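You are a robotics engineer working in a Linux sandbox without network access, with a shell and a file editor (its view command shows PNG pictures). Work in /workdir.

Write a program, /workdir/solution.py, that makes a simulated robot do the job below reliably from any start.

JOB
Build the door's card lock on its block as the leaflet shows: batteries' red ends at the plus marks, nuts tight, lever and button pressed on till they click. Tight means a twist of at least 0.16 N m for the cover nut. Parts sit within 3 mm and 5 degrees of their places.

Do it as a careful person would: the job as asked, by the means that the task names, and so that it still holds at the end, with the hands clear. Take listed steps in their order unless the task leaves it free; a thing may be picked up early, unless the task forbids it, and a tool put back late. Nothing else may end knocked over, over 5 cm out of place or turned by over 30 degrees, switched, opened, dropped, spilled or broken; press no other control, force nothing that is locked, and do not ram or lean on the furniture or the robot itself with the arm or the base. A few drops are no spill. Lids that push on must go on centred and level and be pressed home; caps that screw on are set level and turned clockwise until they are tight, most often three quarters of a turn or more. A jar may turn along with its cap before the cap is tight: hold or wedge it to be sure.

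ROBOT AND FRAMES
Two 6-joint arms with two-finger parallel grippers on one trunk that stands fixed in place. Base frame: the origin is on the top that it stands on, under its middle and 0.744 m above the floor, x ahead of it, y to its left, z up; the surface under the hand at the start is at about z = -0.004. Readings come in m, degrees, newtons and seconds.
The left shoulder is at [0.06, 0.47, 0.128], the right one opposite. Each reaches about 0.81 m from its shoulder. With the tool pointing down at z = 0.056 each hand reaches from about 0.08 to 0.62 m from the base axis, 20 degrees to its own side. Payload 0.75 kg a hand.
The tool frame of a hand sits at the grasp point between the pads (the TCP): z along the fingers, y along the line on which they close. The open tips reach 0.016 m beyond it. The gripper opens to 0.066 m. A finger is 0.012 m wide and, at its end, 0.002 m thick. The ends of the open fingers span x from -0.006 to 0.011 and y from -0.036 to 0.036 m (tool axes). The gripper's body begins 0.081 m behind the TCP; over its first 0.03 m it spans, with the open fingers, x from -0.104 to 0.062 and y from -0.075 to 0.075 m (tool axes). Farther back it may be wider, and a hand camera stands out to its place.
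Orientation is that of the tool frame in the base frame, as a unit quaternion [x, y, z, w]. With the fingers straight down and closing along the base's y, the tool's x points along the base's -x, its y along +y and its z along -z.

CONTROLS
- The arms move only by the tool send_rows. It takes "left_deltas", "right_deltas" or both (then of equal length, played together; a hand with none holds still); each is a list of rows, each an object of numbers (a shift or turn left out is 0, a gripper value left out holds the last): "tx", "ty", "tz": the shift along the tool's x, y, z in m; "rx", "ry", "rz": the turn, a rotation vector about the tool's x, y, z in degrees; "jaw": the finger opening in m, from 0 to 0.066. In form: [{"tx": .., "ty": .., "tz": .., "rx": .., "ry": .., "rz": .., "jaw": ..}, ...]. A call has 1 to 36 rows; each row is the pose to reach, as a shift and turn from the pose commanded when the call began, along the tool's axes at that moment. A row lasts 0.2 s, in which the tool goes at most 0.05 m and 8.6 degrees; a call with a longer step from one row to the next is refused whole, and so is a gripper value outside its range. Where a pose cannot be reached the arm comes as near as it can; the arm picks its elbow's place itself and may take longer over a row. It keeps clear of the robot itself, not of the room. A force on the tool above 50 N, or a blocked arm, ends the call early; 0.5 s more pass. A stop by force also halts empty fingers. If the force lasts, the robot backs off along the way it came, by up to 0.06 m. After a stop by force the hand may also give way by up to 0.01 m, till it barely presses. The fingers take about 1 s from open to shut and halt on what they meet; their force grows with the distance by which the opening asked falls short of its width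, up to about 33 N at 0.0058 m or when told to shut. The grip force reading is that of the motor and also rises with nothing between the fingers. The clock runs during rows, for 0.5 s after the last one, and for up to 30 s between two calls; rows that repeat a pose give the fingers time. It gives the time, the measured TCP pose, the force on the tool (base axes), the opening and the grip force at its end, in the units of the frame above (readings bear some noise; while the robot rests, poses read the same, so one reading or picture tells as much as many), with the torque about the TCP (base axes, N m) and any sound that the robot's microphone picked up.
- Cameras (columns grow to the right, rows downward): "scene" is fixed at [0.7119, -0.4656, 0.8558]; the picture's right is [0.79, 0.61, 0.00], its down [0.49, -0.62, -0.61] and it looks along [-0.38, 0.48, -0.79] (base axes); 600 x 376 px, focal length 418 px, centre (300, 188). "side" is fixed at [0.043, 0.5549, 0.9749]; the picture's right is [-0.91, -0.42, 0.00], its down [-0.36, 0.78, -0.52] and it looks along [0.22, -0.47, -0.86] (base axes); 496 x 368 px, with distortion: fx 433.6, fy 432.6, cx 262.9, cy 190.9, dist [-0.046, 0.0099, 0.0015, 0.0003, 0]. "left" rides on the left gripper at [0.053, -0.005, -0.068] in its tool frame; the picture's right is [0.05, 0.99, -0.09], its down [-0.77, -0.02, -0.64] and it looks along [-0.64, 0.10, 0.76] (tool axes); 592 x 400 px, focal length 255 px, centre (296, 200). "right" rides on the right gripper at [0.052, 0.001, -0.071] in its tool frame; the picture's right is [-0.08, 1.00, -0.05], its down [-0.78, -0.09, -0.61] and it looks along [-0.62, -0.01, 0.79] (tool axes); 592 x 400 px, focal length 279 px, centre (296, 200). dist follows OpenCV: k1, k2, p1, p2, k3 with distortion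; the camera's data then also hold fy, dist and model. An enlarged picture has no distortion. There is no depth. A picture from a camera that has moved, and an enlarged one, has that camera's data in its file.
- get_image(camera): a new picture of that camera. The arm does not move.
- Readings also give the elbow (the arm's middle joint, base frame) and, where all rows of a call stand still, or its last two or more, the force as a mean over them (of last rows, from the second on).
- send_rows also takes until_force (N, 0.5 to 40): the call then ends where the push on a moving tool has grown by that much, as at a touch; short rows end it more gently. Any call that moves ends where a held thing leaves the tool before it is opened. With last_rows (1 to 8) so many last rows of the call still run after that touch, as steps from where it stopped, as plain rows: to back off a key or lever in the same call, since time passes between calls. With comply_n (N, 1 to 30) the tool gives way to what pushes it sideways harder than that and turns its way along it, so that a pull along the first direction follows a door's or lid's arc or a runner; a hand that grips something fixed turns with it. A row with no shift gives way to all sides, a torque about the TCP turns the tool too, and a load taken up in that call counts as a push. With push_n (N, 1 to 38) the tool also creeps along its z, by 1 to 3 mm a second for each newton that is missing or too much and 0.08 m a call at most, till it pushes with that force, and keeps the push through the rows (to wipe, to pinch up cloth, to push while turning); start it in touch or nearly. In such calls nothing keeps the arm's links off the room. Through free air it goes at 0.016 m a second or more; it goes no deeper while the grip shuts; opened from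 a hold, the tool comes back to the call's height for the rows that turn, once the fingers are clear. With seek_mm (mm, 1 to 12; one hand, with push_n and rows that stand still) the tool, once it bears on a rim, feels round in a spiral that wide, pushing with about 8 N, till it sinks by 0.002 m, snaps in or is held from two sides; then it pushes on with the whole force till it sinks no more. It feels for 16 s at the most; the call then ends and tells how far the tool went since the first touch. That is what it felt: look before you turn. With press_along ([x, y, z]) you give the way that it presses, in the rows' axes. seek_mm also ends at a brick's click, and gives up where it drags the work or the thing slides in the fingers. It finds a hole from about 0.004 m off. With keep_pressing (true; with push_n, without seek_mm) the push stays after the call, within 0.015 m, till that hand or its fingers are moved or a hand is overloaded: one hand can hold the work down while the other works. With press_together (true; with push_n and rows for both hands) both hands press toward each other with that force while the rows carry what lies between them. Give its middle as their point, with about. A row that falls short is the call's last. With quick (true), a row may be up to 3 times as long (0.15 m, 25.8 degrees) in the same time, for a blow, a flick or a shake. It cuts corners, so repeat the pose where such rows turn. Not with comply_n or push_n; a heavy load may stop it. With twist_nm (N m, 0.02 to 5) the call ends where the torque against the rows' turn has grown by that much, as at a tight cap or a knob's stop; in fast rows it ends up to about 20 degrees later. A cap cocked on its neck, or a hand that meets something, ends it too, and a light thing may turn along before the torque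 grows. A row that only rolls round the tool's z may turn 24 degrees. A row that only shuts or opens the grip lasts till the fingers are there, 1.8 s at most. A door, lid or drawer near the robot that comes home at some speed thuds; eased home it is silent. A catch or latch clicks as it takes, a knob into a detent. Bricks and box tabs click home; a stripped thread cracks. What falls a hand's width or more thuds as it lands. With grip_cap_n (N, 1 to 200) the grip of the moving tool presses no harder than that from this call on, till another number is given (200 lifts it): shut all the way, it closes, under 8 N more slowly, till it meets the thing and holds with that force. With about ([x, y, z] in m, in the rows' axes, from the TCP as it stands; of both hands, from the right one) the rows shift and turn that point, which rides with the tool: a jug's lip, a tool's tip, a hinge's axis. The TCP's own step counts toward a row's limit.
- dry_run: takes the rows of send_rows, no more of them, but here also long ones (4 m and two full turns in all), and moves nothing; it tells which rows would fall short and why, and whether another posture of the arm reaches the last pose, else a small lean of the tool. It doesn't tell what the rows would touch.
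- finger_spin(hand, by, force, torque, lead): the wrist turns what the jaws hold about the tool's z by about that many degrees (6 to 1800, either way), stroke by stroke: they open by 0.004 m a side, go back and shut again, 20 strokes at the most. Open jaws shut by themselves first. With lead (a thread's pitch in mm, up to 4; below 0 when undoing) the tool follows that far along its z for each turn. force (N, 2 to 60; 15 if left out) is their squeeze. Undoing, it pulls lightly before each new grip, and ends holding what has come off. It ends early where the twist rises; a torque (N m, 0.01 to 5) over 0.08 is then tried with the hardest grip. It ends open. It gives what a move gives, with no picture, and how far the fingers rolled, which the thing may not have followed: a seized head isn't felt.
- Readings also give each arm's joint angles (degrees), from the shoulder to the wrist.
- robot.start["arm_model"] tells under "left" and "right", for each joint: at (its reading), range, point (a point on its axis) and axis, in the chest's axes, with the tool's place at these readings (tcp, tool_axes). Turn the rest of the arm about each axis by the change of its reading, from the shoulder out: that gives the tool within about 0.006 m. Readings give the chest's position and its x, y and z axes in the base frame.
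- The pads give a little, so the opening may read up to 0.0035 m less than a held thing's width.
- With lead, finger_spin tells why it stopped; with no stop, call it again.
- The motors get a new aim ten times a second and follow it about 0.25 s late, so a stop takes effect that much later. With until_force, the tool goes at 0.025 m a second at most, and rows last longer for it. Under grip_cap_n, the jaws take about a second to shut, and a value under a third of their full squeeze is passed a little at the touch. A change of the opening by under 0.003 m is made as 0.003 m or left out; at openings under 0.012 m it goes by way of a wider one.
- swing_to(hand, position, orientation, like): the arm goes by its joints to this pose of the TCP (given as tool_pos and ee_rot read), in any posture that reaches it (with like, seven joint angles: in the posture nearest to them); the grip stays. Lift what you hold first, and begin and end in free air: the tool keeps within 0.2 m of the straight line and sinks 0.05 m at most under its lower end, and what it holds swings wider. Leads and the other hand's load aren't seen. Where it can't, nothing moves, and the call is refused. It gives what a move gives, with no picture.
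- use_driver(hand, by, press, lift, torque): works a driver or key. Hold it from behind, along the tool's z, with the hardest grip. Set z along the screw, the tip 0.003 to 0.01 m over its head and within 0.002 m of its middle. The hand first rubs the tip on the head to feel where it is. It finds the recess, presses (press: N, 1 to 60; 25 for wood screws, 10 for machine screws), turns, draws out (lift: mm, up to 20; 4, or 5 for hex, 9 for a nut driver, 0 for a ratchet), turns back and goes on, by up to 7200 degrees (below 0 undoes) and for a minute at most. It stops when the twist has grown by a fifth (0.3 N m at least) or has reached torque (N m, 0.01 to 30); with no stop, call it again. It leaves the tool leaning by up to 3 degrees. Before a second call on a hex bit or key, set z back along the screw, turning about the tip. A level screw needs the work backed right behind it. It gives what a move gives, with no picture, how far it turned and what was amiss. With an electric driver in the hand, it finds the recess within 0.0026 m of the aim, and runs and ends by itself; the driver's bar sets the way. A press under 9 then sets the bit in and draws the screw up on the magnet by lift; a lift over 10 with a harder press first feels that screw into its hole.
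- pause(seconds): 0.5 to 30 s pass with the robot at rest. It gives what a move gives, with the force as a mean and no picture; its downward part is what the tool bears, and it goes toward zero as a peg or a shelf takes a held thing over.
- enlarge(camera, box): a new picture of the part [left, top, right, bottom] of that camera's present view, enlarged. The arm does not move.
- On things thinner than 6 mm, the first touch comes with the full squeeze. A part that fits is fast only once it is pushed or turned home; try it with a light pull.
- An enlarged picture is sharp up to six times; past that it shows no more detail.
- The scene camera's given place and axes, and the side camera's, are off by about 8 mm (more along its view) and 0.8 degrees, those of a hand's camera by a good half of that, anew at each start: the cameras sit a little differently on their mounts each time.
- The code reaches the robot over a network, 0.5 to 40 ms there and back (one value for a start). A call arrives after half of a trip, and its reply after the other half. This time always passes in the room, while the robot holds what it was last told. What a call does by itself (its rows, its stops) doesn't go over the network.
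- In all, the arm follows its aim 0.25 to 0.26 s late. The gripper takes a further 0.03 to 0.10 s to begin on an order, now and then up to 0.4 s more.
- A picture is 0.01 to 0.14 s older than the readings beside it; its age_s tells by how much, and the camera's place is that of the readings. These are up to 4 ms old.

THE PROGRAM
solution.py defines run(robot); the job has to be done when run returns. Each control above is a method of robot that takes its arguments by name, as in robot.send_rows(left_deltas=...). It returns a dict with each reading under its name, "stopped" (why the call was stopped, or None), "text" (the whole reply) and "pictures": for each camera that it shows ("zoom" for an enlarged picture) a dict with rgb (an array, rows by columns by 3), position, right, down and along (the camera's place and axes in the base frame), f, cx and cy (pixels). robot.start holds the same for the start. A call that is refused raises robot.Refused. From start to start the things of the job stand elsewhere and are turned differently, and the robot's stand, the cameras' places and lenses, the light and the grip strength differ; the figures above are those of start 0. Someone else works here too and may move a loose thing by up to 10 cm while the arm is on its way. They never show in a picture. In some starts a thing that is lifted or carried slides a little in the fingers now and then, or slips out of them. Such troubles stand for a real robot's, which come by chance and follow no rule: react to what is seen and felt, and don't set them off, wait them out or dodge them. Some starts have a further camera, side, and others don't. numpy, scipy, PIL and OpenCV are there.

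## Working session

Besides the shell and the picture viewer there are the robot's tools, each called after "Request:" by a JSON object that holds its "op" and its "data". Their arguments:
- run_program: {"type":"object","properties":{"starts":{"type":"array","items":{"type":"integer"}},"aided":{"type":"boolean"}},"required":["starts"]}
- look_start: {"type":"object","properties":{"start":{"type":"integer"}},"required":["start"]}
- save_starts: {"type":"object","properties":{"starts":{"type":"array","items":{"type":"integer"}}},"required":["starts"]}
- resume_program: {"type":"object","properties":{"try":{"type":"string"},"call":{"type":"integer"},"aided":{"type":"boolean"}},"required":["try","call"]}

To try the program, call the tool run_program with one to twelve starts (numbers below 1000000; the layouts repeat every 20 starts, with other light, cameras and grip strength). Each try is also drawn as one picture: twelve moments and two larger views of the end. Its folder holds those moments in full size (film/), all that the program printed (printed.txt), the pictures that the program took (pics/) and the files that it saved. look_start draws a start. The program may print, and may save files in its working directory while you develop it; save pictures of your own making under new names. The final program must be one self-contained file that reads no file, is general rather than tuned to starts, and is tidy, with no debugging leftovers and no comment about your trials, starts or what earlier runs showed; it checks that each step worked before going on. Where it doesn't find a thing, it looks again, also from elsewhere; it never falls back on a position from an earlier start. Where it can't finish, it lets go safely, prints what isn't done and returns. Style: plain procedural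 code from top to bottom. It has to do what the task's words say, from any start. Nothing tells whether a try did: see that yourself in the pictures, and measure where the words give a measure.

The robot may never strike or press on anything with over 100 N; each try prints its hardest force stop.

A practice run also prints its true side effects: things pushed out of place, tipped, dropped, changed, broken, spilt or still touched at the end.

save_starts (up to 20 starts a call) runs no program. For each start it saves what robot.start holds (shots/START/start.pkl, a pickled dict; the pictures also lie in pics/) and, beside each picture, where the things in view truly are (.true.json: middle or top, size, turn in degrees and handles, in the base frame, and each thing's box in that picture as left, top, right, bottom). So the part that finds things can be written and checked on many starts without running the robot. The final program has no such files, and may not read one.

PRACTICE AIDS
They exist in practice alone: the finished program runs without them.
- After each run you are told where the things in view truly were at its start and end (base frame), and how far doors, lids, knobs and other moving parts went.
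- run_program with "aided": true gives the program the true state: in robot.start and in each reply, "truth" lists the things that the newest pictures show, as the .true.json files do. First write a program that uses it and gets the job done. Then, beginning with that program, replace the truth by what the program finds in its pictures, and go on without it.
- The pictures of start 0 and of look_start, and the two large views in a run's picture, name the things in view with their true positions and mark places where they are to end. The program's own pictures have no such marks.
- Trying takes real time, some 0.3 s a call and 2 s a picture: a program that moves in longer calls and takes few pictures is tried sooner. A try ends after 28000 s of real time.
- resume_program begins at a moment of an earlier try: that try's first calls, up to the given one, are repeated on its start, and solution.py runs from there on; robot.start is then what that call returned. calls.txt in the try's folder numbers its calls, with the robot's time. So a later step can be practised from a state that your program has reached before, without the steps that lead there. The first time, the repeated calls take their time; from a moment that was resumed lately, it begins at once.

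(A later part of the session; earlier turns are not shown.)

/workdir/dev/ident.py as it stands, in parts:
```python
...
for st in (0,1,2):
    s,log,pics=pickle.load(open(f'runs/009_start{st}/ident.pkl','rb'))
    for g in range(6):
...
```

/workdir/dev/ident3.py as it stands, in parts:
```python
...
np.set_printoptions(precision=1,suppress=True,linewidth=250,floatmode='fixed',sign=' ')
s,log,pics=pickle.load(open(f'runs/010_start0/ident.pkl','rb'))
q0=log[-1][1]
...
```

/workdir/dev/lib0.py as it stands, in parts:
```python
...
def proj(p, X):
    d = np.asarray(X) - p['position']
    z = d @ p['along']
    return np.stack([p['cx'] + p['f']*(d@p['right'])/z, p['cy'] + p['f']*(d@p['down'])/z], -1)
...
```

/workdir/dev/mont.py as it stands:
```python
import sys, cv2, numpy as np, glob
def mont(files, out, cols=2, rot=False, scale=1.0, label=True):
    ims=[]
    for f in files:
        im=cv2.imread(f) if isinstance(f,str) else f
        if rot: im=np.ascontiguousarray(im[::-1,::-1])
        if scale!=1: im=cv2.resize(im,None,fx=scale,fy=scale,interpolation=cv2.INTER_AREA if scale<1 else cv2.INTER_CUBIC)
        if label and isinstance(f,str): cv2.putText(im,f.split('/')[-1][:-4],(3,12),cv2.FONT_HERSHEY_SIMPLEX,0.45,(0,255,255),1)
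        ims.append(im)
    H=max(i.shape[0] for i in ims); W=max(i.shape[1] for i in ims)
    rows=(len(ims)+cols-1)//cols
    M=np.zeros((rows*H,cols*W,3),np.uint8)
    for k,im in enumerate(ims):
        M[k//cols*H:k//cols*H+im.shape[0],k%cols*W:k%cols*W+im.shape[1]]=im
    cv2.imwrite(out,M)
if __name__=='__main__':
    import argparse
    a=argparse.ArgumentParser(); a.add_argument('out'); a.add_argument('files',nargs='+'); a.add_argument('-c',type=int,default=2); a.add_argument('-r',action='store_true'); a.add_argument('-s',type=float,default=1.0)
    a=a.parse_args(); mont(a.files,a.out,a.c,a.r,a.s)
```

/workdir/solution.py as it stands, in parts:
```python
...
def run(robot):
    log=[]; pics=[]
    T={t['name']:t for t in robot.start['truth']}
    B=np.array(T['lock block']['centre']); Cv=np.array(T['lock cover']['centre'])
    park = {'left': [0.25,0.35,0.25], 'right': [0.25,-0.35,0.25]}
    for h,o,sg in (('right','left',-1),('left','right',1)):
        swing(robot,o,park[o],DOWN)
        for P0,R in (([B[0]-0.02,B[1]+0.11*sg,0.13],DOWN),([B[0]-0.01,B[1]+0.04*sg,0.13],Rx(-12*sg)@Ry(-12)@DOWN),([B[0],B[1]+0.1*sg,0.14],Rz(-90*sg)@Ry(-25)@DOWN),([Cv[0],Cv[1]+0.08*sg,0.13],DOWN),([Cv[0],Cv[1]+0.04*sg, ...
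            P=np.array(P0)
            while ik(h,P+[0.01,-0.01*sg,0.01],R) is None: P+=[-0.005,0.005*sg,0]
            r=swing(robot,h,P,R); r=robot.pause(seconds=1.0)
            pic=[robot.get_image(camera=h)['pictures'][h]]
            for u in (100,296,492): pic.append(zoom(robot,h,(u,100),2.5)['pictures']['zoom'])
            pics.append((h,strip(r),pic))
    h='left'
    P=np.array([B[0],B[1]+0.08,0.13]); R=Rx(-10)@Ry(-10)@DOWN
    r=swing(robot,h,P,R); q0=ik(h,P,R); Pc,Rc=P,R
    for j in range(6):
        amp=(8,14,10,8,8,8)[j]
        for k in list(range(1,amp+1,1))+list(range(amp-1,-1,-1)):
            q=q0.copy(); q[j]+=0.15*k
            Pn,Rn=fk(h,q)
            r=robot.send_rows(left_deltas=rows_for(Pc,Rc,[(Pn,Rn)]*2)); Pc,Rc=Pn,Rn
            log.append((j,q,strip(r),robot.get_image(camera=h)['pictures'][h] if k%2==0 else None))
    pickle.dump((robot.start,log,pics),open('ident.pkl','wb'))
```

View /workdir/v/a.png

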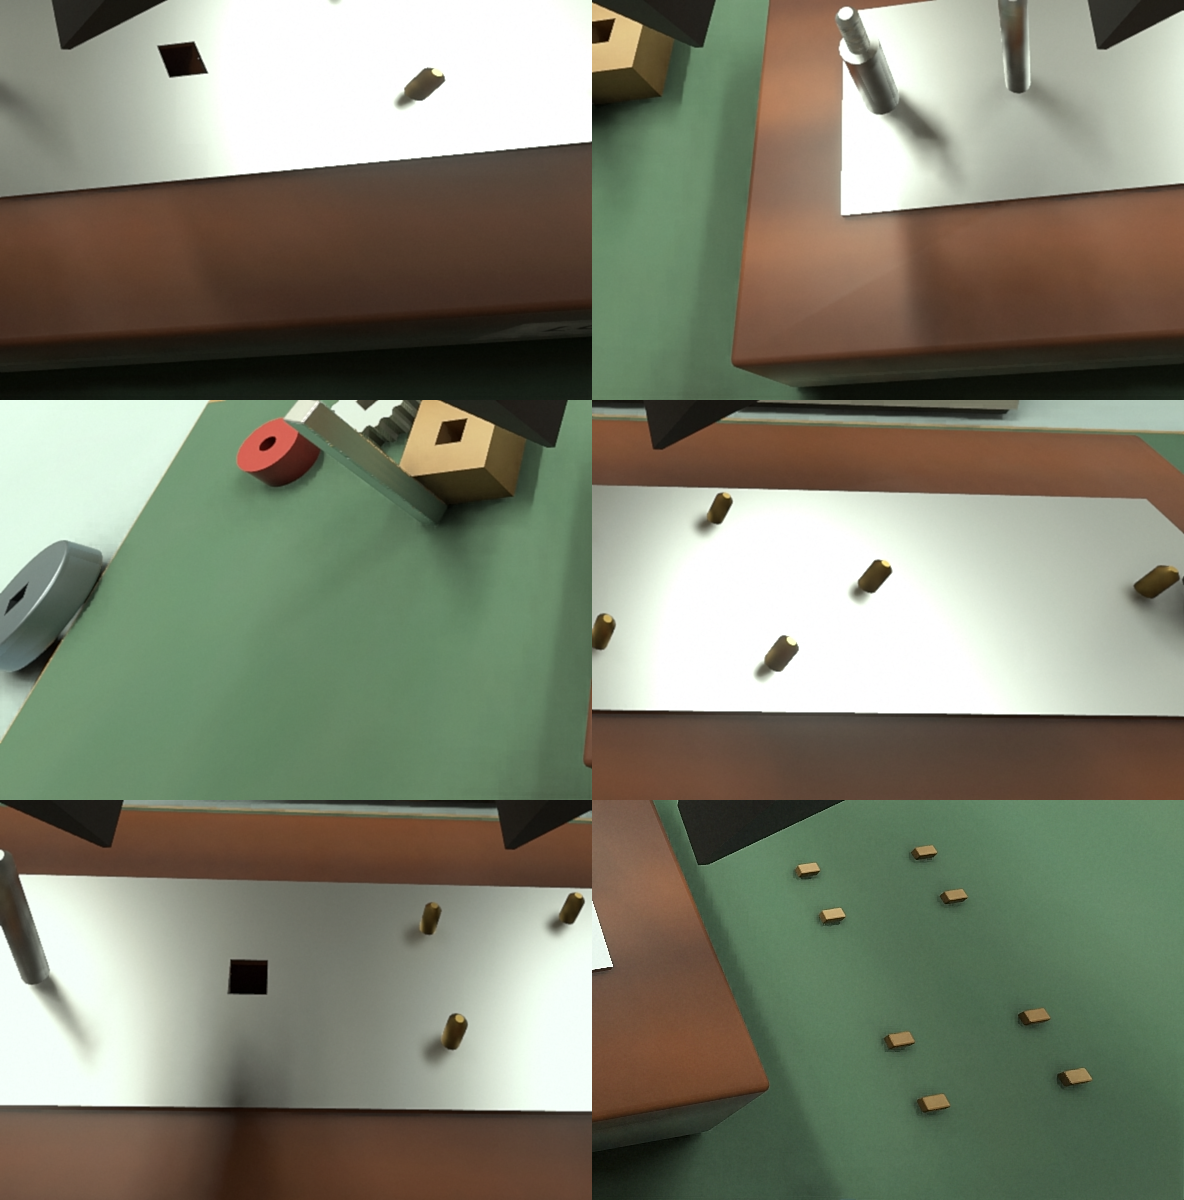

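View /workdir/v/b.png

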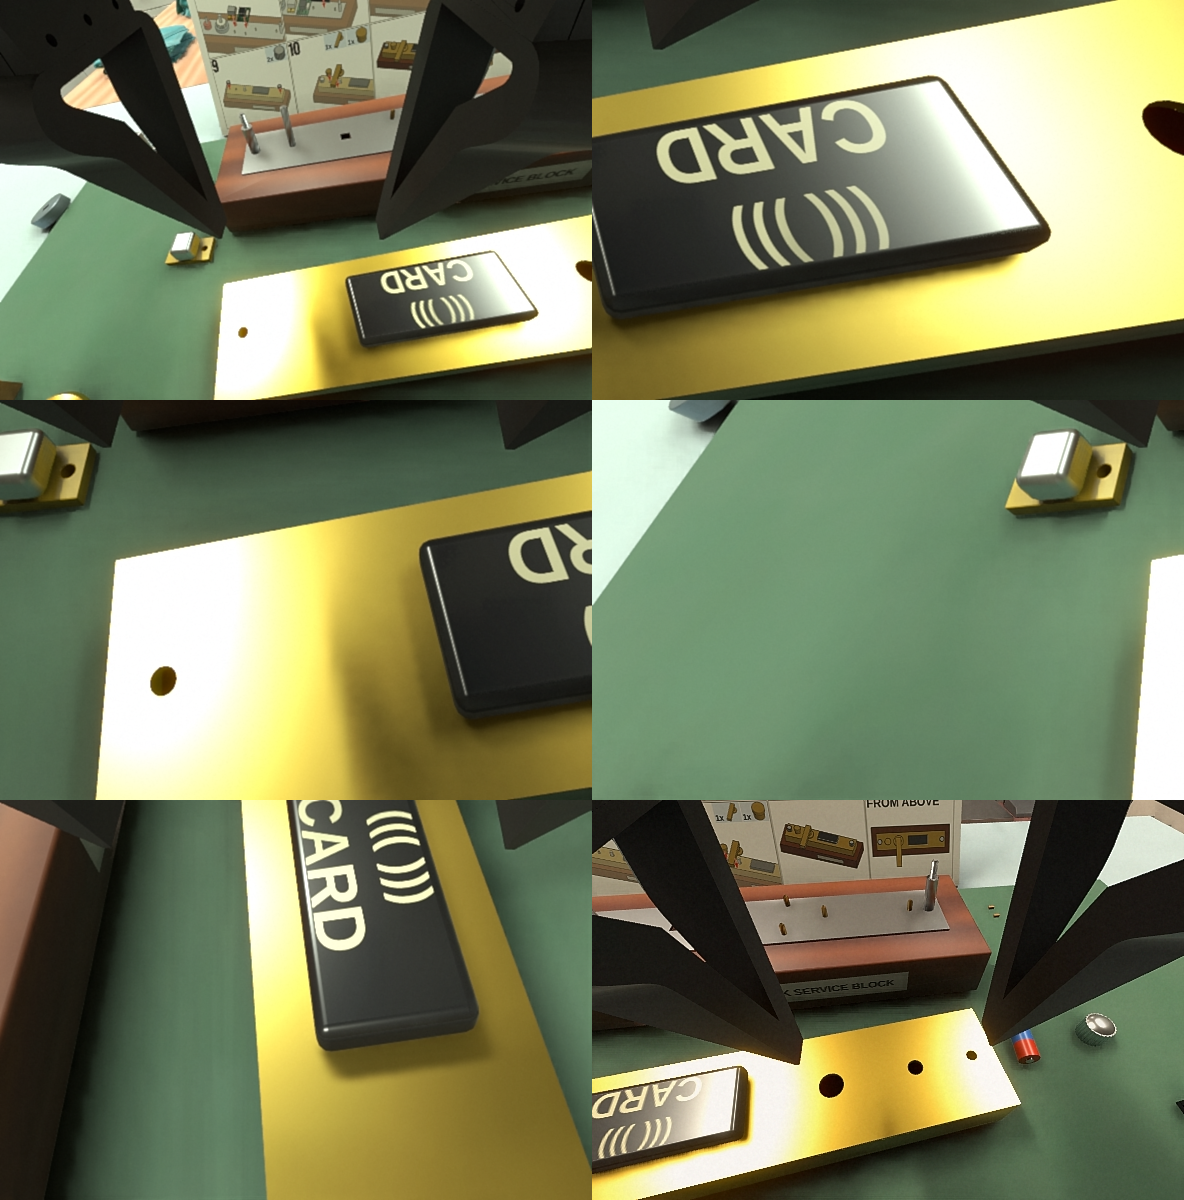

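```bash
mkdir -p /workdir/src; cd /workdir; cat > src/a_geom.py <<'E'
"""Builds the card lock on its block, step by step as the leaflet shows."""
import cv2
import numpy as np
from scipy.spatial.transform import Rotation

MM = 0.001
EX, EY, EZ = np.eye(3)


# ---------------------------------------------------------------- geometry

def unit(v):
    return v / np.maximum(np.linalg.norm(v, axis=-1, keepdims=True), 1e-12)


def turn(axis, degrees):
    """The pose that turns by so many degrees about an axis through the origin."""
    T = np.eye(4)
    T[:3, :3] = cv2.Rodrigues(unit(np.asarray(axis, float)) * np.radians(degrees))[0]
    return T


def shift(x, y=None, z=None):
    T = np.eye(4)
    T[:3, 3] = x if y is None else (x, y, z)
    return T


def frame(rotation, position):
    T = np.eye(4)
    T[:3, :3], T[:3, 3] = rotation, position
    return T


def inverse(T):
    return frame(T[:3, :3].T, -T[:3, :3].T @ T[:3, 3])


def carry(T, points):
    return np.asarray(points) @ T[:3, :3].T + T[:3, 3]


def nudge(T, step):
    """T shifted by step[:3] and turned about its own origin by step[3:] (radians), both in the outer frame."""
    return frame(cv2.Rodrigues(np.asarray(step[3:], float))[0] @ T[:3, :3], T[:3, 3] + step[:3])


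def gap(A, B):
    """The step that nudges pose A to pose B."""
    return np.r_[B[:3, 3] - A[:3, 3], Rotation.from_matrix(B[:3, :3] @ A[:3, :3].T).as_rotvec()]


def angle(a, b):
    return np.degrees(np.arccos(np.clip(unit(a) @ unit(b), -1, 1)))


def heading(v):
    return np.degrees(np.arctan2(v[1], v[0]))


def wrap(degrees, period=360):
    return (degrees + period / 2) % period - period / 2


def lean(a, b):
    """The smallest turn that takes direction a to direction b."""
    axis = np.cross(a, b)
    return turn(axis if np.linalg.norm(axis) > 1e-9 else np.cross(a, [0.6, 0.8, 0.01]), angle(a, b))

E
cat > src/b_shape.py <<'E'

# ---------------------------------------------------------------- shapes
# A shape is a list of pieces.  A piece has edge samples, each a row of: point, direction, the normals of the two
# faces that meet there, radius of rounding, length.  A solid piece also has the planes that bound it.  Sizes in mm.

def edge_rows(points, along, normal_a, normal_b, radius, length):
    rows = np.zeros((len(points), 14))
    rows[:, 0:3], rows[:, 3:6], rows[:, 6:9], rows[:, 9:12] = np.asarray(points) * MM, along, normal_a, normal_b
    rows[:, 12], rows[:, 13] = radius * MM, length * MM
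    return rows


def line(a, b, normal_a, normal_b, radius=0.0):
    a, b = np.asarray(a, float), np.asarray(b, float)
    length = np.linalg.norm(b - a)
    n = int(np.clip(3.2 * np.sqrt(np.round(length)), 2, 60))
    points = a + np.outer((np.arange(n) + 0.7) / (n + 0.4), b - a)
    return edge_rows(points, unit(b - a), normal_a, normal_b, radius, length / n)


def rim(corners, z, face=EZ, radius=0.0, flat=False):
    """The edges round a face, corners given anticlockwise; flat for a print or a hole on the face."""
    rows = []
    for a, b in zip(corners, np.roll(corners, -1, 0)):
        out = unit(np.array([b[1] - a[1], a[0] - b[0], 0.0]))
        rows.append(line((*a, z), (*b, z), face, face if flat else out, radius))
    return np.vstack(rows)


def ring(x, y, size, z, face=EZ, radius=0.0, flat=False):
    n = int(10 * np.sqrt(np.round(size + 2 * radius)))
    a = np.arange(n) * 2 * np.pi / n
    out = np.c_[np.cos(a), np.sin(a), 0 * a]
    return edge_rows(out * size / 2 + (x, y, z), np.cross(EZ, out), face, face if flat else out, radius, np.pi * size / n)


def rectangle(x, y, length, width):
    return np.array([[1, -1], [1, 1], [-1, 1], [-1, -1]]) * (length / 2, width / 2) + (x, y)


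def prism_planes(normals, reach, z0, z1):
    sides = np.c_[normals, np.zeros(len(normals)), np.asarray(reach) * MM]
    return np.vstack([sides, [0, 0, 1, z1 * MM], [0, 0, -1, -z0 * MM]])


def box(x, y, length, width, z0, z1, radius=0.0):
    corners = rectangle(x, y, length - 2 * radius, width - 2 * radius)
    sides = np.array([-EY, EX, EY, -EX, -EY])
    rows = [rim(corners, z1 - radius, EZ, radius), rim(corners, z0 + radius, -EZ, radius)]
    rows += [line((*c, z0 + radius), (*c, z1 - radius), sides[i], sides[i + 1], radius) for i, c in enumerate(corners)]
    reach = sides[:4, :2] @ (x, y) + np.array([width, length, width, length]) / 2
    return {'edges': np.vstack(rows), 'planes': prism_planes(sides[:4, :2], reach, z0, z1), 'slack': 0.3 + 0.6 * radius}


def disc(x, y, size, z0, z1, radius=0.0, rims='top bottom'):
    rows = [line((x, y, z0 + radius), (x, y, z1 - radius), 0, 0, side * size / 2) for side in (1, -1)]
    if 'top' in rims:
        rows.append(ring(x, y, size - 2 * radius, z1 - radius, EZ, radius))
    if 'bottom' in rims:
        rows.append(ring(x, y, size - 2 * radius, z0 + radius, -EZ, radius))
    a = np.arange(12) * np.pi / 6
    sides = np.c_[np.cos(a), np.sin(a)]
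    return {'edges': np.vstack(rows), 'planes': prism_planes(sides, sides @ (x, y) + size * 0.483, z0, z1),
            'slack': 0.2 + 0.6 * radius}


def mark(edges):
    return {'edges': edges}


def round_hole(x, y, size, z, face=EZ):
    return mark(ring(x, y, size, z, face, flat=True))


def patch(x, y, length, width, z, face=EZ):
    return mark(rim(rectangle(x, y, length, width), z, face, flat=True))


def moved(piece, T):
    edges = piece['edges'].copy()
    edges[:, :12] = (edges[:, :12].reshape(-1, 3) @ T[:3, :3].T).reshape(-1, 12)
    edges[:, :3] += T[:3, 3]
    piece = dict(piece, edges=edges)
    if 'planes' in piece:
        normals = piece['planes'][:, :3] @ T[:3, :3].T
        piece['planes'] = np.c_[normals, piece['planes'][:, 3] + normals @ T[:3, 3]]
    return piece


def shape(*pieces):
    solids = [p for p in pieces if 'planes' in p]
    planes = np.tile([0, 0, 0, 1.0], (len(solids), max([len(p['planes']) for p in solids], default=1), 1))
    for i, p in enumerate(solids):
        planes[i, :len(p['planes'])] = p['planes'] - (0, 0, 0, p['slack'] * MM)
    return {'edges': np.vstack([p['edges'] for p in pieces]), 'planes': planes, 'pieces': pieces}


def hidden(points, eye, body, margin=0.0):
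    """Which points the body hides from the eye, all in the body's frame."""
    normals, reach = body['planes'][..., :3], body['planes'][..., 3] + margin
    at_eye = (normals @ eye - reach)[..., None]
    at_point = normals @ points.T - reach[..., None]
    cross = at_eye / (at_eye - at_point + 1e-15)
    enter = np.where(at_eye > 0, np.where(at_point > 0, 2, cross), 0).max(1)
    leave = np.where((at_eye <= 0) & (at_point > 0), cross, 1).min(1)
    return (enter < leave).any(0)


def outline(body, eye):
    """The body's edges as seen from the eye: points, directions and which samples show."""
    rows = body['edges']
    points, along, normal_a, normal_b, radius = rows[:, 0:3], rows[:, 3:6], rows[:, 6:9], rows[:, 9:12], rows[:, 12]
    sight = eye - points
    sight -= along * (sight * along).sum(1, keepdims=True)
    far = np.maximum(np.linalg.norm(sight, axis=1), 1e-6)
    sight /= far[:, None]
    facing_a, facing_b = (normal_a * sight).sum(1), (normal_b * sight).sum(1)
    out = np.cross(along, sight)
    out *= np.where((out * (normal_a + normal_b)).sum(1) < 0, -1, 1)[:, None]
    rod = ~normal_a.any(1)
    shows = np.where(radius == 0, np.maximum(facing_a, facing_b) > 0.03, rod | (facing_a * facing_b < 0))
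    points = points + out * radius[:, None] + sight * (radius ** 2 / far)[:, None]
    shows[shows] = ~hidden(points[shows], eye, body)
    return points, along, shows

E
cat > src/c_fit.py <<'E'

# ---------------------------------------------------------------- fitting shapes to pictures

def prepare(picture):
    """A picture made ready for edge work.  Its tones are evened out so that dark edges count as well."""
    tones = np.sqrt(picture['rgb'].astype(np.float32) / 255 + 0.02)
    return {'rgb': picture['rgb'], 'tones': cv2.GaussianBlur(tones, (0, 0), 0.8), 'f': picture['f'],
            'centre': np.array([picture['cx'] - 0.5, picture['cy'] - 0.5])}


def project(picture, points):
    return picture['centre'] + picture['f'] * points[..., :2] / np.maximum(points[..., 2:], 1e-4)


def sample(image, where):
    where = where.astype(np.float32)
    return cv2.remap(image, where[..., 0], where[..., 1], cv2.INTER_LINEAR, borderMode=cv2.BORDER_REPLICATE)


def seen_edges(body, pose, screens=()):
    """Edge samples that neither the body nor a screen (shape, pose, margin) hides; poses in the camera's frame."""
    points, along, shows = outline(body, inverse(pose)[:3, 3])
    for other, place, margin in screens:
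        back = inverse(place)
        shows[shows] = ~hidden(carry(back @ pose, points[shows]), back[:3, 3], other, margin)
    return points[shows], along[shows], np.flatnonzero(shows)


def in_picture(picture, points, along, border=3):
    """Pixel places and pixel normals of edge samples (camera frame), and which of them lie in the picture."""
    at = project(picture, points)
    way = along[:, :2] - points[:, :2] * along[:, 2:] / np.maximum(points[:, 2:], 1e-4)
    size = np.array(picture['tones'].shape[1::-1])
    inside = (points[:, 2] > 0.01) & (at > border).all(1) & (at < size - 1 - border).all(1)
    return at, unit(way[:, ::-1] * (1, -1)), inside & (np.linalg.norm(way, axis=1) > 0.15)


def find_steps(picture, at, normal, reach):
    """For each sample the three clearest steps in tone along its normal: their offsets (pixels) and clearness (0..1)."""
    offsets = np.arange(-reach - 2, reach + 3)
    comb = at[:, None] + offsets[None, :, None] * normal[:, None]
    side = (normal[:, ::-1] * (1.5, -1.5))[:, None]
    left, middle, right = (sample(picture['tones'], comb + k * side) for k in (-1, 0, 1))
    tones = (left + middle + right) / 3
    slope = np.linalg.norm(tones[:, 2:] - tones[:, :-2], axis=2)
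    skew = np.linalg.norm(right - left, axis=2)[:, 2:-2] / 1.5
    before, peak, after = slope[:, :-2], slope[:, 1:-1], slope[:, 2:]
    clear = peak ** 2 / (peak ** 2 + 0.035 ** 2 + 6 * skew ** 2) * ((peak >= before) & (peak > after))
    exact = offsets[2:-2] + (after - before) / np.maximum(4 * peak - 2 * before - 2 * after, 1e-6)
    best = np.argsort(-clear * (1 - 0.3 * np.abs(offsets[2:-2]) / reach), 1)[:, :3]
    return np.take_along_axis(exact, best, 1), np.take_along_axis(clear, best, 1)


def match_edges(pictures, body, pose, screens, reach):
    """Pairs each seen edge sample with planes through the eye on which it may lie.  reach is in metres."""
    points, along, index = seen_edges(body, pose, screens)
    placed, along = carry(pose, points), along @ pose[:3, :3].T
    free, found = np.ones(len(points), bool), []
    for picture in sorted(pictures, key=lambda p: -p['f']):
        at, normal, use = in_picture(picture, placed, along)
        use &= free
        free &= ~use
        if use.any():
            pixel = placed[use, 2] / picture['f']
            offset, clear = find_steps(picture, at[use], normal[use], int(np.clip(reach / np.median(pixel), 3, 40)))
            level = (((at[use] - picture['centre']) * normal[use]).sum(1)[:, None] + offset) / picture['f']
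            found.append((points[use], normal[use], level, clear, pixel, index[use]))
    return [np.concatenate(column) for column in zip(*found)] if found else None


def misfit(matches, pose, width):
    """Each sample's distance from its likeliest step (m), its weight, and how the distance changes with the pose."""
    points, normal, level, clear, pixel, _ = matches
    placed = carry(pose, points)
    distance = (normal * placed[:, :2]).sum(1)[:, None] - level * placed[:, 2:]
    width = np.maximum(width, 0.9 * pixel)[:, None]
    weight = clear / (1 + (distance / width) ** 2) ** 2
    rows, best = np.arange(len(points)), weight.argmax(1)
    slope = np.c_[normal, -level[rows, best]]
    return distance[rows, best], weight[rows, best], np.c_[slope, np.cross(placed - pose[:3, 3], slope)]


def stiffness(spread, degrees, lean_degrees=None, up=EZ):
    """How firmly a pose is expected: within spread (m) and degrees, and with its own limit for leaning from up."""
    lean_degrees = degrees if lean_degrees is None else lean_degrees
    K = np.zeros((6, 6))
    K[:3, :3] = np.eye(3) / spread ** 2
    K[3:, 3:] = np.outer(up, up) / np.radians(degrees) ** 2 + (np.eye(3) - np.outer(up, up)) / np.radians(lean_degrees) ** 2
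    return K


def fit(pictures, body, pose, screens=(), reach=3 * MM, prior=None, expected=None):
    """Draws a pose (camera frame) onto the edges in pictures from one viewpoint.

    Gives the pose, the share of its edges that were found, and how firmly they fix it."""
    prior = stiffness(0.02, 20) if prior is None else prior
    expected = pose if expected is None else expected
    weight, firmness = np.zeros(1), np.zeros((6, 6))
    for width in np.geomspace(reach / 2, 0.15 * MM, 4):
        matches = match_edges(pictures, body, pose, screens, 2.2 * width)
        if matches is None or len(matches[0]) < 12:
            return pose, 0.0, np.zeros((6, 6))
        noise = np.maximum(2.5 * matches[4], 1.5 * width)
        for _ in range(5):
            distance, weight, slope = misfit(matches, pose, width)
            pull = slope.T * (weight / noise ** 2)
            firmness = pull @ slope
            pose = nudge(pose, np.linalg.solve(firmness + prior, prior @ gap(pose, expected) - pull @ distance))
    return pose, misfit(matches, pose, 0.35 * MM)[1].mean(), firmness

E
cat > dev/base.py <<'E'
import sys, pickle, json, glob, time
sys.path.insert(0,'/workdir/dev')
for _f in sorted(glob.glob('/workdir/src/[a-c]_*.py')): exec(compile(open(_f).read(),_f,'exec'))
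from mont import mont
np.set_printoptions(precision=2,suppress=True,linewidth=200)
def campose(p): 
    R=np.stack([p['right'],p['down'],p['along']],1); u,_,v=np.linalg.svd(R); return frame(u@v,p['position'])
def overlay(pic, items, screens=(), scale=1.0, rot=True):
    im=cv2.cvtColor(pic['rgb'],cv2.COLOR_RGB2BGR); im=cv2.resize(im,None,fx=scale,fy=scale,interpolation=cv2.INTER_CUBIC)
    cols=[(255,0,255),(0,255,255),(255,255,0),(0,128,255),(0,255,0)]
    for k,(body,pose) in enumerate(items):
        P,A,_=seen_edges(body,pose,screens); P=carry(pose,P); at=(project(pic,P)+0.5)*scale-0.5
        for u,z in zip(at,P[:,2]):
            if z>0 and np.abs(u).max()<5000: cv2.circle(im,(int(round(u[0]*16)),int(round(u[1]*16))),12,cols[k%5],-1,cv2.LINE_AA,4)
    return np.ascontiguousarray(im[::-1,::-1]) if rot else im
def rectify(pic,pose,x0,x1,y0,y1,z,res):
    xs=np.arange(x0,x1,res); ys=np.arange(y1,y0,-res); X,Y=np.meshgrid(xs,ys)
    P=carry(pose,np.stack([X,Y,0*X+z],-1)*MM); 
    u=project(pic,P).astype(np.float32)
    return cv2.remap(cv2.cvtColor(pic['rgb'],cv2.COLOR_RGB2BGR),u[...,0],u[...,1],cv2.INTER_CUBIC)
def grid(im,x0,x1,y0,y1,res,step):
    im=im.copy()
    for x in np.arange(np.ceil(x0/step)*step,x1,step):
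        u=int(round((x-x0)/res)); im[:,u:u+1]=(im[:,u:u+1]*0.6+np.array([255,0,0])*0.4).astype(np.uint8); cv2.putText(im,f'{x:g}',(u+1,10),0,0.33,(0,0,255),1)
    for y in np.arange(np.ceil(y0/step)*step,y1,step):
        v=int(round((y1-y)/res)); im[v:v+1]=(im[v:v+1]*0.6+np.array([255,0,0])*0.4).astype(np.uint8); cv2.putText(im,f'{y:g}',(0,v-1),0,0.33,(0,0,255),1)
    return im
E
cat > dev/m1.py <<'E'
exec(open('/workdir/dev/base.py').read())
s,log,pics=pickle.load(open('runs/009_start0/ident.pkl','rb'))
p=prepare(pics[0][1]); 
B=shift(0.412,0.048,0.047)@turn(EZ,-87)
X=inverse(campose(pics[0][1]))@B
wood=shape(box(0,0,340,110,-40,0,1.5))
ims=[overlay(p,[(wood,X)])]
X2,sc,_=fit([p],wood,X,reach=0.02,prior=stiffness(0.02,5))
print(sc,gap(X,X2)*1000)
ims.append(overlay(p,[(wood,X2)]))
mont(ims,'v/a.png',2)
E
python3 dev/m1.py
```

```text
0.7849721016630556 [ -5.24  -9.44  -0.73 -11.76 -35.38 -79.8 ]
```

View /workdir/v/a.png

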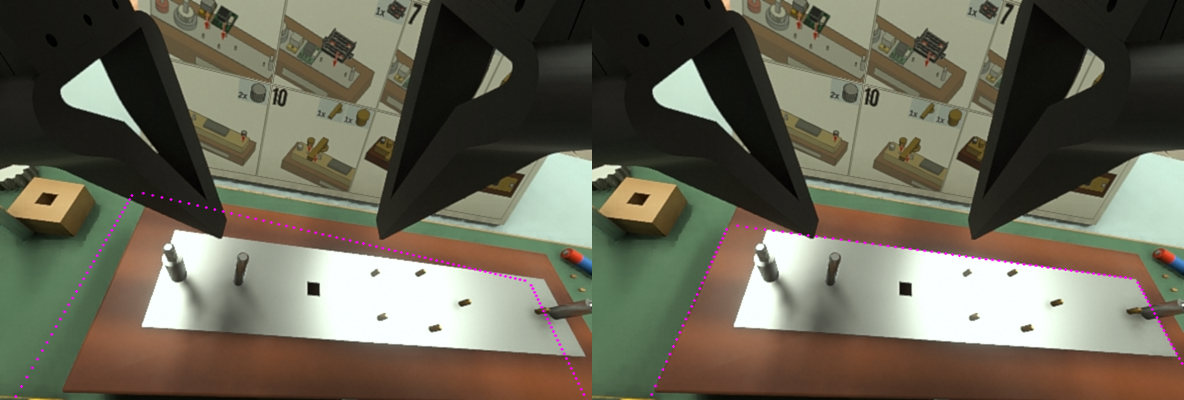

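```bash
cd /workdir; cat > dev/m1.py <<'E'
exec(open('/workdir/dev/base.py').read())
from scipy.optimize import least_squares
s,log,pics=pickle.load(open('runs/009_start0/ident.pkl','rb'))
p=prepare(pics[0][1]); 
B=shift(0.412,0.048,0.047)@turn(EZ,-87)
X=inverse(campose(pics[0][1]))@B
uv=np.array([591,399])-np.array([(63,390),(150,189),(548,254),(142,326),(174,230),(545,279),(585,356)])
def res(v):
    L,W=v[6:]*1000
    P=np.array([(-170,-55,-2),(-170,55,-2),(170,55,-2),(-L,-W,0),(-L,W,0),(L,W,0),(L,-W,0)])*MM
    return (project(p,carry(nudge(X,v[:6]),P))-uv).ravel()
o=least_squares(res,np.r_[np.zeros(6),0.145,0.029]); print(o.x*1000,o.fun)
X=nudge(X,o.x[:6]); print(campose(pics[0][1])@X)
im=grid(rectify(p,X,-175,175,-60,60,0,0.25),-175,175,-60,60,0.25,10)
cv2.imwrite('v/a.png',im)
pickle.dump(X,open('dev/X0.pkl','wb'))
E
python3 dev/m1.py
```

```text
[-12.34  12.92   3.49 -47.1  -46.89 -72.26 146.6   27.49] [ 0.29 -0.54 -0.86 -0.83 -0.18  1.49  0.3   0.63 -0.28  0.6  -0.21 -0.3   0.64 -0.73]
[[ 0.1   0.99 -0.05  0.43]
 [-0.99  0.1   0.07  0.04]
 [ 0.08  0.04  1.    0.06]
 [ 0.    0.    0.    1.  ]]
```

View /workdir/v/a.png

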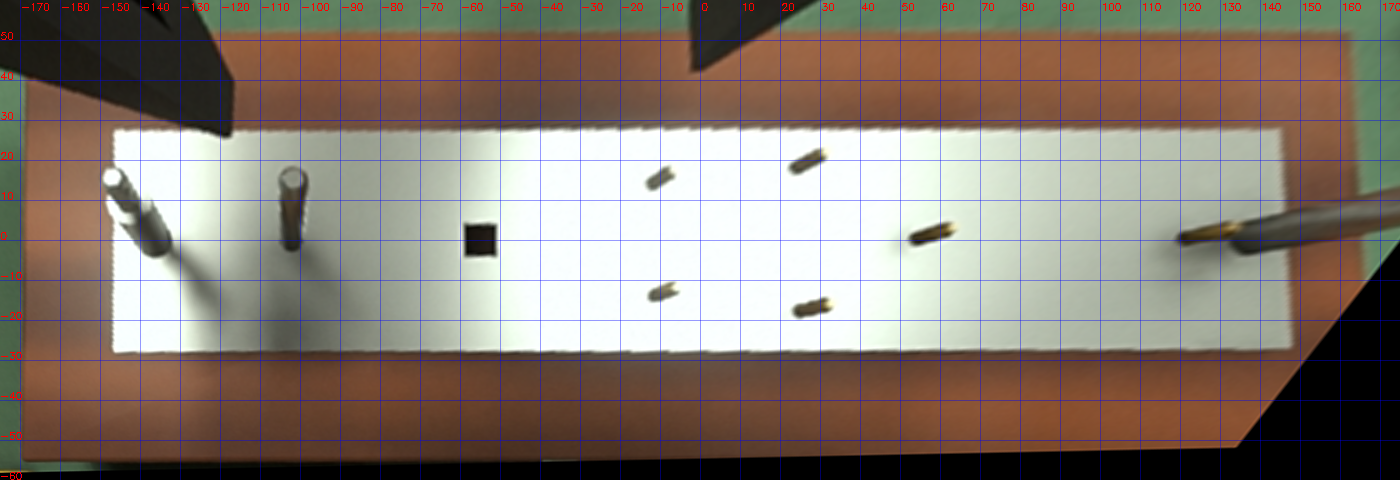

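```bash
cd /workdir; cat >> src/c_fit.py <<'E'

def flatten(picture, ground, half, cell):
    """The picture's tones on a square of the ground plane (its pose in the camera's frame), and where there are any."""
    n = int(half / cell)
    from_cells = np.c_[ground[:3, :2] * cell, carry(ground, (-n * cell, -n * cell, 0))]
    warp = np.array([[picture['f'], 0, picture['centre'][0]], [0, picture['f'], picture['centre'][1]], [0, 0, 1]]) @ from_cells
    blur = 0.4 * cell * picture['f'] / max(ground[2, 3], 0.03)
    tones = cv2.GaussianBlur(picture['tones'], (0, 0), blur) if blur > 0.6 else picture['tones']
    flags, size = cv2.INTER_LINEAR | cv2.WARP_INVERSE_MAP, (2 * n + 1, 2 * n + 1)
    covered = cv2.warpPerspective(np.ones(tones.shape[:2], np.float32), warp, size, flags=flags)
    return cv2.warpPerspective(tones, warp, size, flags=flags, borderMode=cv2.BORDER_REPLICATE), covered > 0.99


def grain(tones, covered):
    """The direction of the edges at each place, as a vector at twice their angle and up to 1 long."""
    gx, gy = cv2.Sobel(tones, -1, 1, 0, scale=0.25), cv2.Sobel(tones, -1, 0, 1, scale=0.25)
    moments = np.dstack([(gx * gx - gy * gy).sum(2), 2 * (gx * gy).sum(2), (gx * gx + gy * gy).sum(2)])
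    moments = cv2.GaussianBlur(moments, (0, 0), 0.6)
    return cv2.GaussianBlur(moments[..., :2] / (moments[..., 2:] + 0.05 ** 2) * covered[..., None], (0, 0), 0.7)


def cast(points, along, ground, cell):
    """Edge samples (camera frame) thrown onto the ground plane: their cells and their grain."""
    back = inverse(ground)
    eye, ends = back[:3, 3], carry(back, np.stack([points, points + along * 1e-4]))
    ends = (eye + (ends - eye) * (eye[2] / np.maximum(eye[2] - ends[..., 2:], 1e-3)))[..., :2] / cell
    way = unit(ends[1] - ends[0])
    return np.round(ends[0]).astype(int), np.c_[way[:, 1] ** 2 - way[:, 0] ** 2, -2 * way[:, 0] * way[:, 1]]


def match_grain(field, cells, pattern, n):
    """How well the pattern at these cells fits the field, for every shift of up to n cells from its middle."""
    middle = len(field) // 2
    keep = (np.abs(cells) <= middle - n).all(1)
    if keep.sum() < 8:
        return np.zeros((2 * n + 1, 2 * n + 1), np.float32)
    cells, low, high = cells[keep], cells[keep].min(0), cells[keep].max(0)
    stamp = np.zeros((*(high - low + 1)[::-1], 2), np.float32)
    np.add.at(stamp, tuple((cells - low).T[::-1]), pattern[keep] / len(cells))
    window = field[middle - n + low[1]:middle + n + high[1] + 1, middle - n + low[0]:middle + n + high[0] + 1]
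    return cv2.matchTemplate(window, stamp, cv2.TM_CCORR)


def search(picture, body, poses, ground, radius, cell, screens=(), keep=4):
    """The best few of these poses (camera frame), each slid by up to radius along the ground plane."""
    stamps = []
    for pose in poses:
        points, along, _ = seen_edges(body, pose, screens)
        points, along = carry(pose, points), along @ pose[:3, :3].T
        use = in_picture(picture, points, along, -0.5 * radius * picture['f'] / max(pose[2, 3], 0.05))[2]
        if use.sum() >= 8:
            stamps.append((pose, *cast(points[use], along[use], ground, cell)))
    if not stamps:
        return []
    n = int(radius / cell)
    half = min(max(np.abs(cells).max() for _, cells, _ in stamps) + n + 2, 450) * cell
    field, peaks = grain(*flatten(picture, ground, half, cell)), []
    for pose, cells, pattern in stamps:
        score = match_grain(field, cells, pattern, n)
        rows, columns = np.nonzero(score >= cv2.dilate(score, np.ones((5, 5), np.uint8)))
        for i in np.argsort(-score[rows, columns])[:keep]:
            slide = ground[:3, :2] @ (columns[i] - n, rows[i] - n) * cell
            peaks.append((score[rows[i], columns[i]], shift(slide) @ pose))
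    return sorted(peaks, key=lambda peak: -peak[0])[:keep]

E
cat >> dev/base.py <<'E'
def calibrate(make, P, free, views, rounds=(1.0,0.6,0.35,0.25,0.2), verbose=True):
    """views: list of [pictures, pose, screens]"""
    P=dict(P)
    for width in rounds:
        width*=MM
        body=make(P); H=np.eye(len(free))/2.0**2; g=np.zeros(len(free)); sc=[]
        alts=[]
        for k in free:
            Q=dict(P); Q[k]+=0.01; b=make(Q)
            if len(b['edges'])!=len(body['edges']): Q[k]-=0.02; alts.append((make(Q),-0.01))
            else: alts.append((b,0.01))
        for v in views:
            v[1],s,_=fit(v[0],body,v[1],v[2],reach=3*width); sc.append(s)
            m=match_edges(v[0],body,v[1],v[2],2.5*width)
            if m is None or s<0.2: continue
            d,w,J=misfit(m,v[1],width); eye=inverse(v[1])[:3,3]; p0=outline(body,eye)[0][m[5]]
            A=np.stack([(((outline(b,eye)[0][m[5]]-p0)@v[1][:3,:3].T)*J[:,:3]).sum(1)/e for b,e in alts],1)
            W=w/(2*m[4])**2
            JJ=(J.T*W)@J+stiffness(0.02,20); JA=(J.T*W)@A
            H+=(A.T*W)@A-JA.T@np.linalg.solve(JJ,JA); g+=(A.T*W)@d-JA.T@np.linalg.solve(JJ,(J.T*W)@d)
        st=-np.linalg.solve(H,g)
        for k,x in zip(free,st): P[k]+=float(x)
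    if verbose:
        sd=np.sqrt(np.diag(np.linalg.inv(H)))
        print('share',np.round(np.percentile(sc,[0,25,50,100]),2),len(sc),' '.join(f'{k}={P[k]:.2f}({s:.2f})' for k,s in zip(free,sd)))
    return P
def finger_screen(cam_in_tool, opening=0.066):
    pcs=[]
    for s in (1,-1):
        o=opening/2
        N=np.array([[0,-s,0,-o+0.006],[0,0,1,0.021],[0,0,-1,0.09],[1,0,0.17,0.014],[-1,0,0.17,0.014],[0,s,0.75,o+0.022]])
        pcs.append({'edges':np.zeros((0,14)),'planes':N,'slack':0})
    return [(shape(*pcs),inverse(cam_in_tool),0)]
def toolpose(r,h): return frame(Rotation.from_quat(r[h+'_ee_rot']).as_matrix(),r[h+'_tool_pos'])
E
cat > dev/m2.py <<'E'
exec(open('/workdir/dev/base.py').read())
P=dict(L=293,W=55,t=2,hx=-55,hs=8.6,s1=-136,s2=136,sd=9,sh=30,td=5,th=43,bx=-102,bd=6,bh=40,mx=-11,my=14,cx=25,cy=18,h1=54,h2=121,pd=4,ph=7,pt=9,ptd=2,H=40,r=1.5,ox=0)
def make(P):
    g=type('o',(),P)
    pcs=[box(g.ox,0,340,110,-g.t-g.H,-g.t,g.r),box(0,0,g.L,g.W,-g.t,0),patch(g.hx,0,g.hs,g.hs,0),disc(g.bx,0,g.bd,0,g.bh,rims='bottom')]
    for x in (g.s1,g.s2): pcs+=[disc(x,0,g.sd,0,g.sh),disc(x,0,g.td,g.sh,g.th,rims='')]
    for x,y in ((g.mx,g.my),(g.mx,-g.my),(g.cx,g.cy),(g.cx,-g.cy),(g.h1,0),(g.h2,0)): pcs+=[disc(x,y,g.pd,0,g.ph,rims='bottom'),round_hole(x,y,g.ptd,g.pt)]
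    return shape(*pcs)
body=make(P); print(len(body['edges']))
raw=[]
for st in (0,1,2):
    s,log,pics=pickle.load(open(f'runs/009_start{st}/ident.pkl','rb'))
    t=[t for t in s['truth'] if t['name']=='lock block'][0]
    B=shift(t['centre'][0],t['centre'][1],t['foot_top_z'][0]+0.042)@turn(EZ,t['yaw'])
    for i,p in pics: raw.append(((9,st,i),log[i][0],log[i][3],[p],B))
s,log,pics=pickle.load(open(f'runs/010_start0/ident.pkl','rb')); B=shift(0.412,0.048,0.049)@turn(EZ,-87)
for i,(h,r,ps) in enumerate(pics):
    if i%5<3: raw.append(((10,0,i),h,r,ps,B))
for i,(j,q,r,p) in enumerate(log):
    if p is not None: raw.append(((11,0,i),'left',r,[p],B))
views=[]; t0=time.time()
for key,h,r,ps,B in raw:
    C=campose(ps[0]); X=inverse(C)@B; scr=finger_screen(inverse(toolpose(r,h))@C); pp=[prepare(p) for p in ps]
    near=X@shift(np.clip(inverse(X)[0,3],-0.15,0.15),0,0)
    best=None
    for sc,Y in search(pp[0],body,[near@turn(EZ,a)@inverse(near)@X for a in range(-8,9,2)],near,0.035,2*MM,scr,4):
        o=fit(pp,body,Y,scr,reach=8*MM)
        if best is None or o[1]>best[1]: best=o
    views.append([pp,best[0],scr,key,h,r,C,B,best[1]])
print(time.time()-t0,len(views),np.percentile([v[8] for v in views],[0,5,25,50,100]))
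P=calibrate(make,P,[k for k in P if k not in('bh','th','ph')],views,(1.5,1,0.6,0.4,0.25,0.2))
pickle.dump((P,views),open('dev/blockviews.pkl','wb'))
body=make(P)
V=[v for v in views if v[3][0]==10]
mont([overlay(V[i][0][j],[(body,V[i][1])],V[i][2]) for i,j in ((3,2),(4,1),(0,2),(5,2))],'v/a.png',2)
E
python3 dev/m2.py
```

```text
1396
24.379063367843628 206 [0.16 0.25 0.44 0.49 0.66]Traceback (most recent call last):
  File "/workdir/dev/m2.py", line 31, in <module>
    P=calibrate(make,P,[k for k in P if k not in('bh','th','ph')],views,(1.5,1,0.6,0.4,0.25,0.2))
  File "<string>", line 33, in calibrate
  File "/workdir/dev/m2.py", line 7, in make
    for x,y in ((g.mx,g.my),(g.mx,-g.my),(g.cx,g.cy),(g.cx,-g.cy),(g.h1,0),(g.h2,0)): pcs+=[disc(x,y,g.pd,0,g.ph,rims='bottom'),round_hole(x,y,g.ptd,g.pt)]
                                                                                                                                ~~~~~~~~~~^^^^^^^^^^^^^^^^
  File "/workdir/src/b_shape.py", line 72, in round_hole
    return mark(ring(x, y, size, z, face, flat=True))
                ~~~~^^^^^^^^^^^^^^^^^^^^^^^^^^^^^^^^
  File "/workdir/src/b_shape.py", line 34, in ring
    return edge_rows(out * size / 2 + (x, y, z), np.cross(EZ, out), face, face if flat else out, radius, np.pi * size / n)
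                                                                                                         ~~~~~~~~~~~~~^~~
ZeroDivisionError: float division by zero
```

View /workdir/v/a.png

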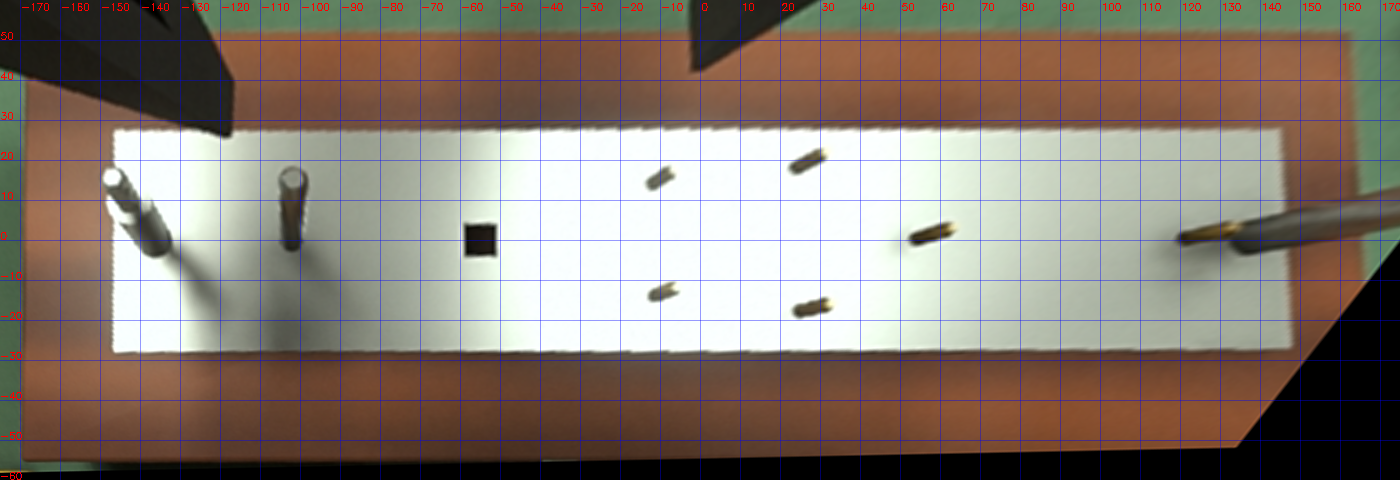

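```bash
cd /workdir; sed -i "s/if k not in('bh','th','ph')\],views/if k not in('bh','th','ph','ptd','pt','t','r')],views/" dev/m2.py; time python3 dev/m2.py
```

```text
1396
24.807559728622437 206 [0.16 0.25 0.44 0.49 0.66]
share [0.14 0.61 0.63 0.71] 206 L=292.73(0.08) W=55.39(0.02) hx=-54.97(0.06) hs=8.03(0.04) s1=-136.09(0.05) s2=136.41(0.09) sd=8.53(0.03) sh=28.71(0.13) td=4.80(0.06) bx=-102.09(0.05) bd=5.35(0.03) mx=-11.82(0.06) my=14.04(0.02) cx=24.25(0.06) cy=18.05(0.02) h1=53.80(0.07) h2=120.97(0.07) pd=3.48(0.02) H=41.45(0.52) ox=-0.01(0.04)
real	1m15.095s
user	1m11.565s
sys	0m4.018s
```

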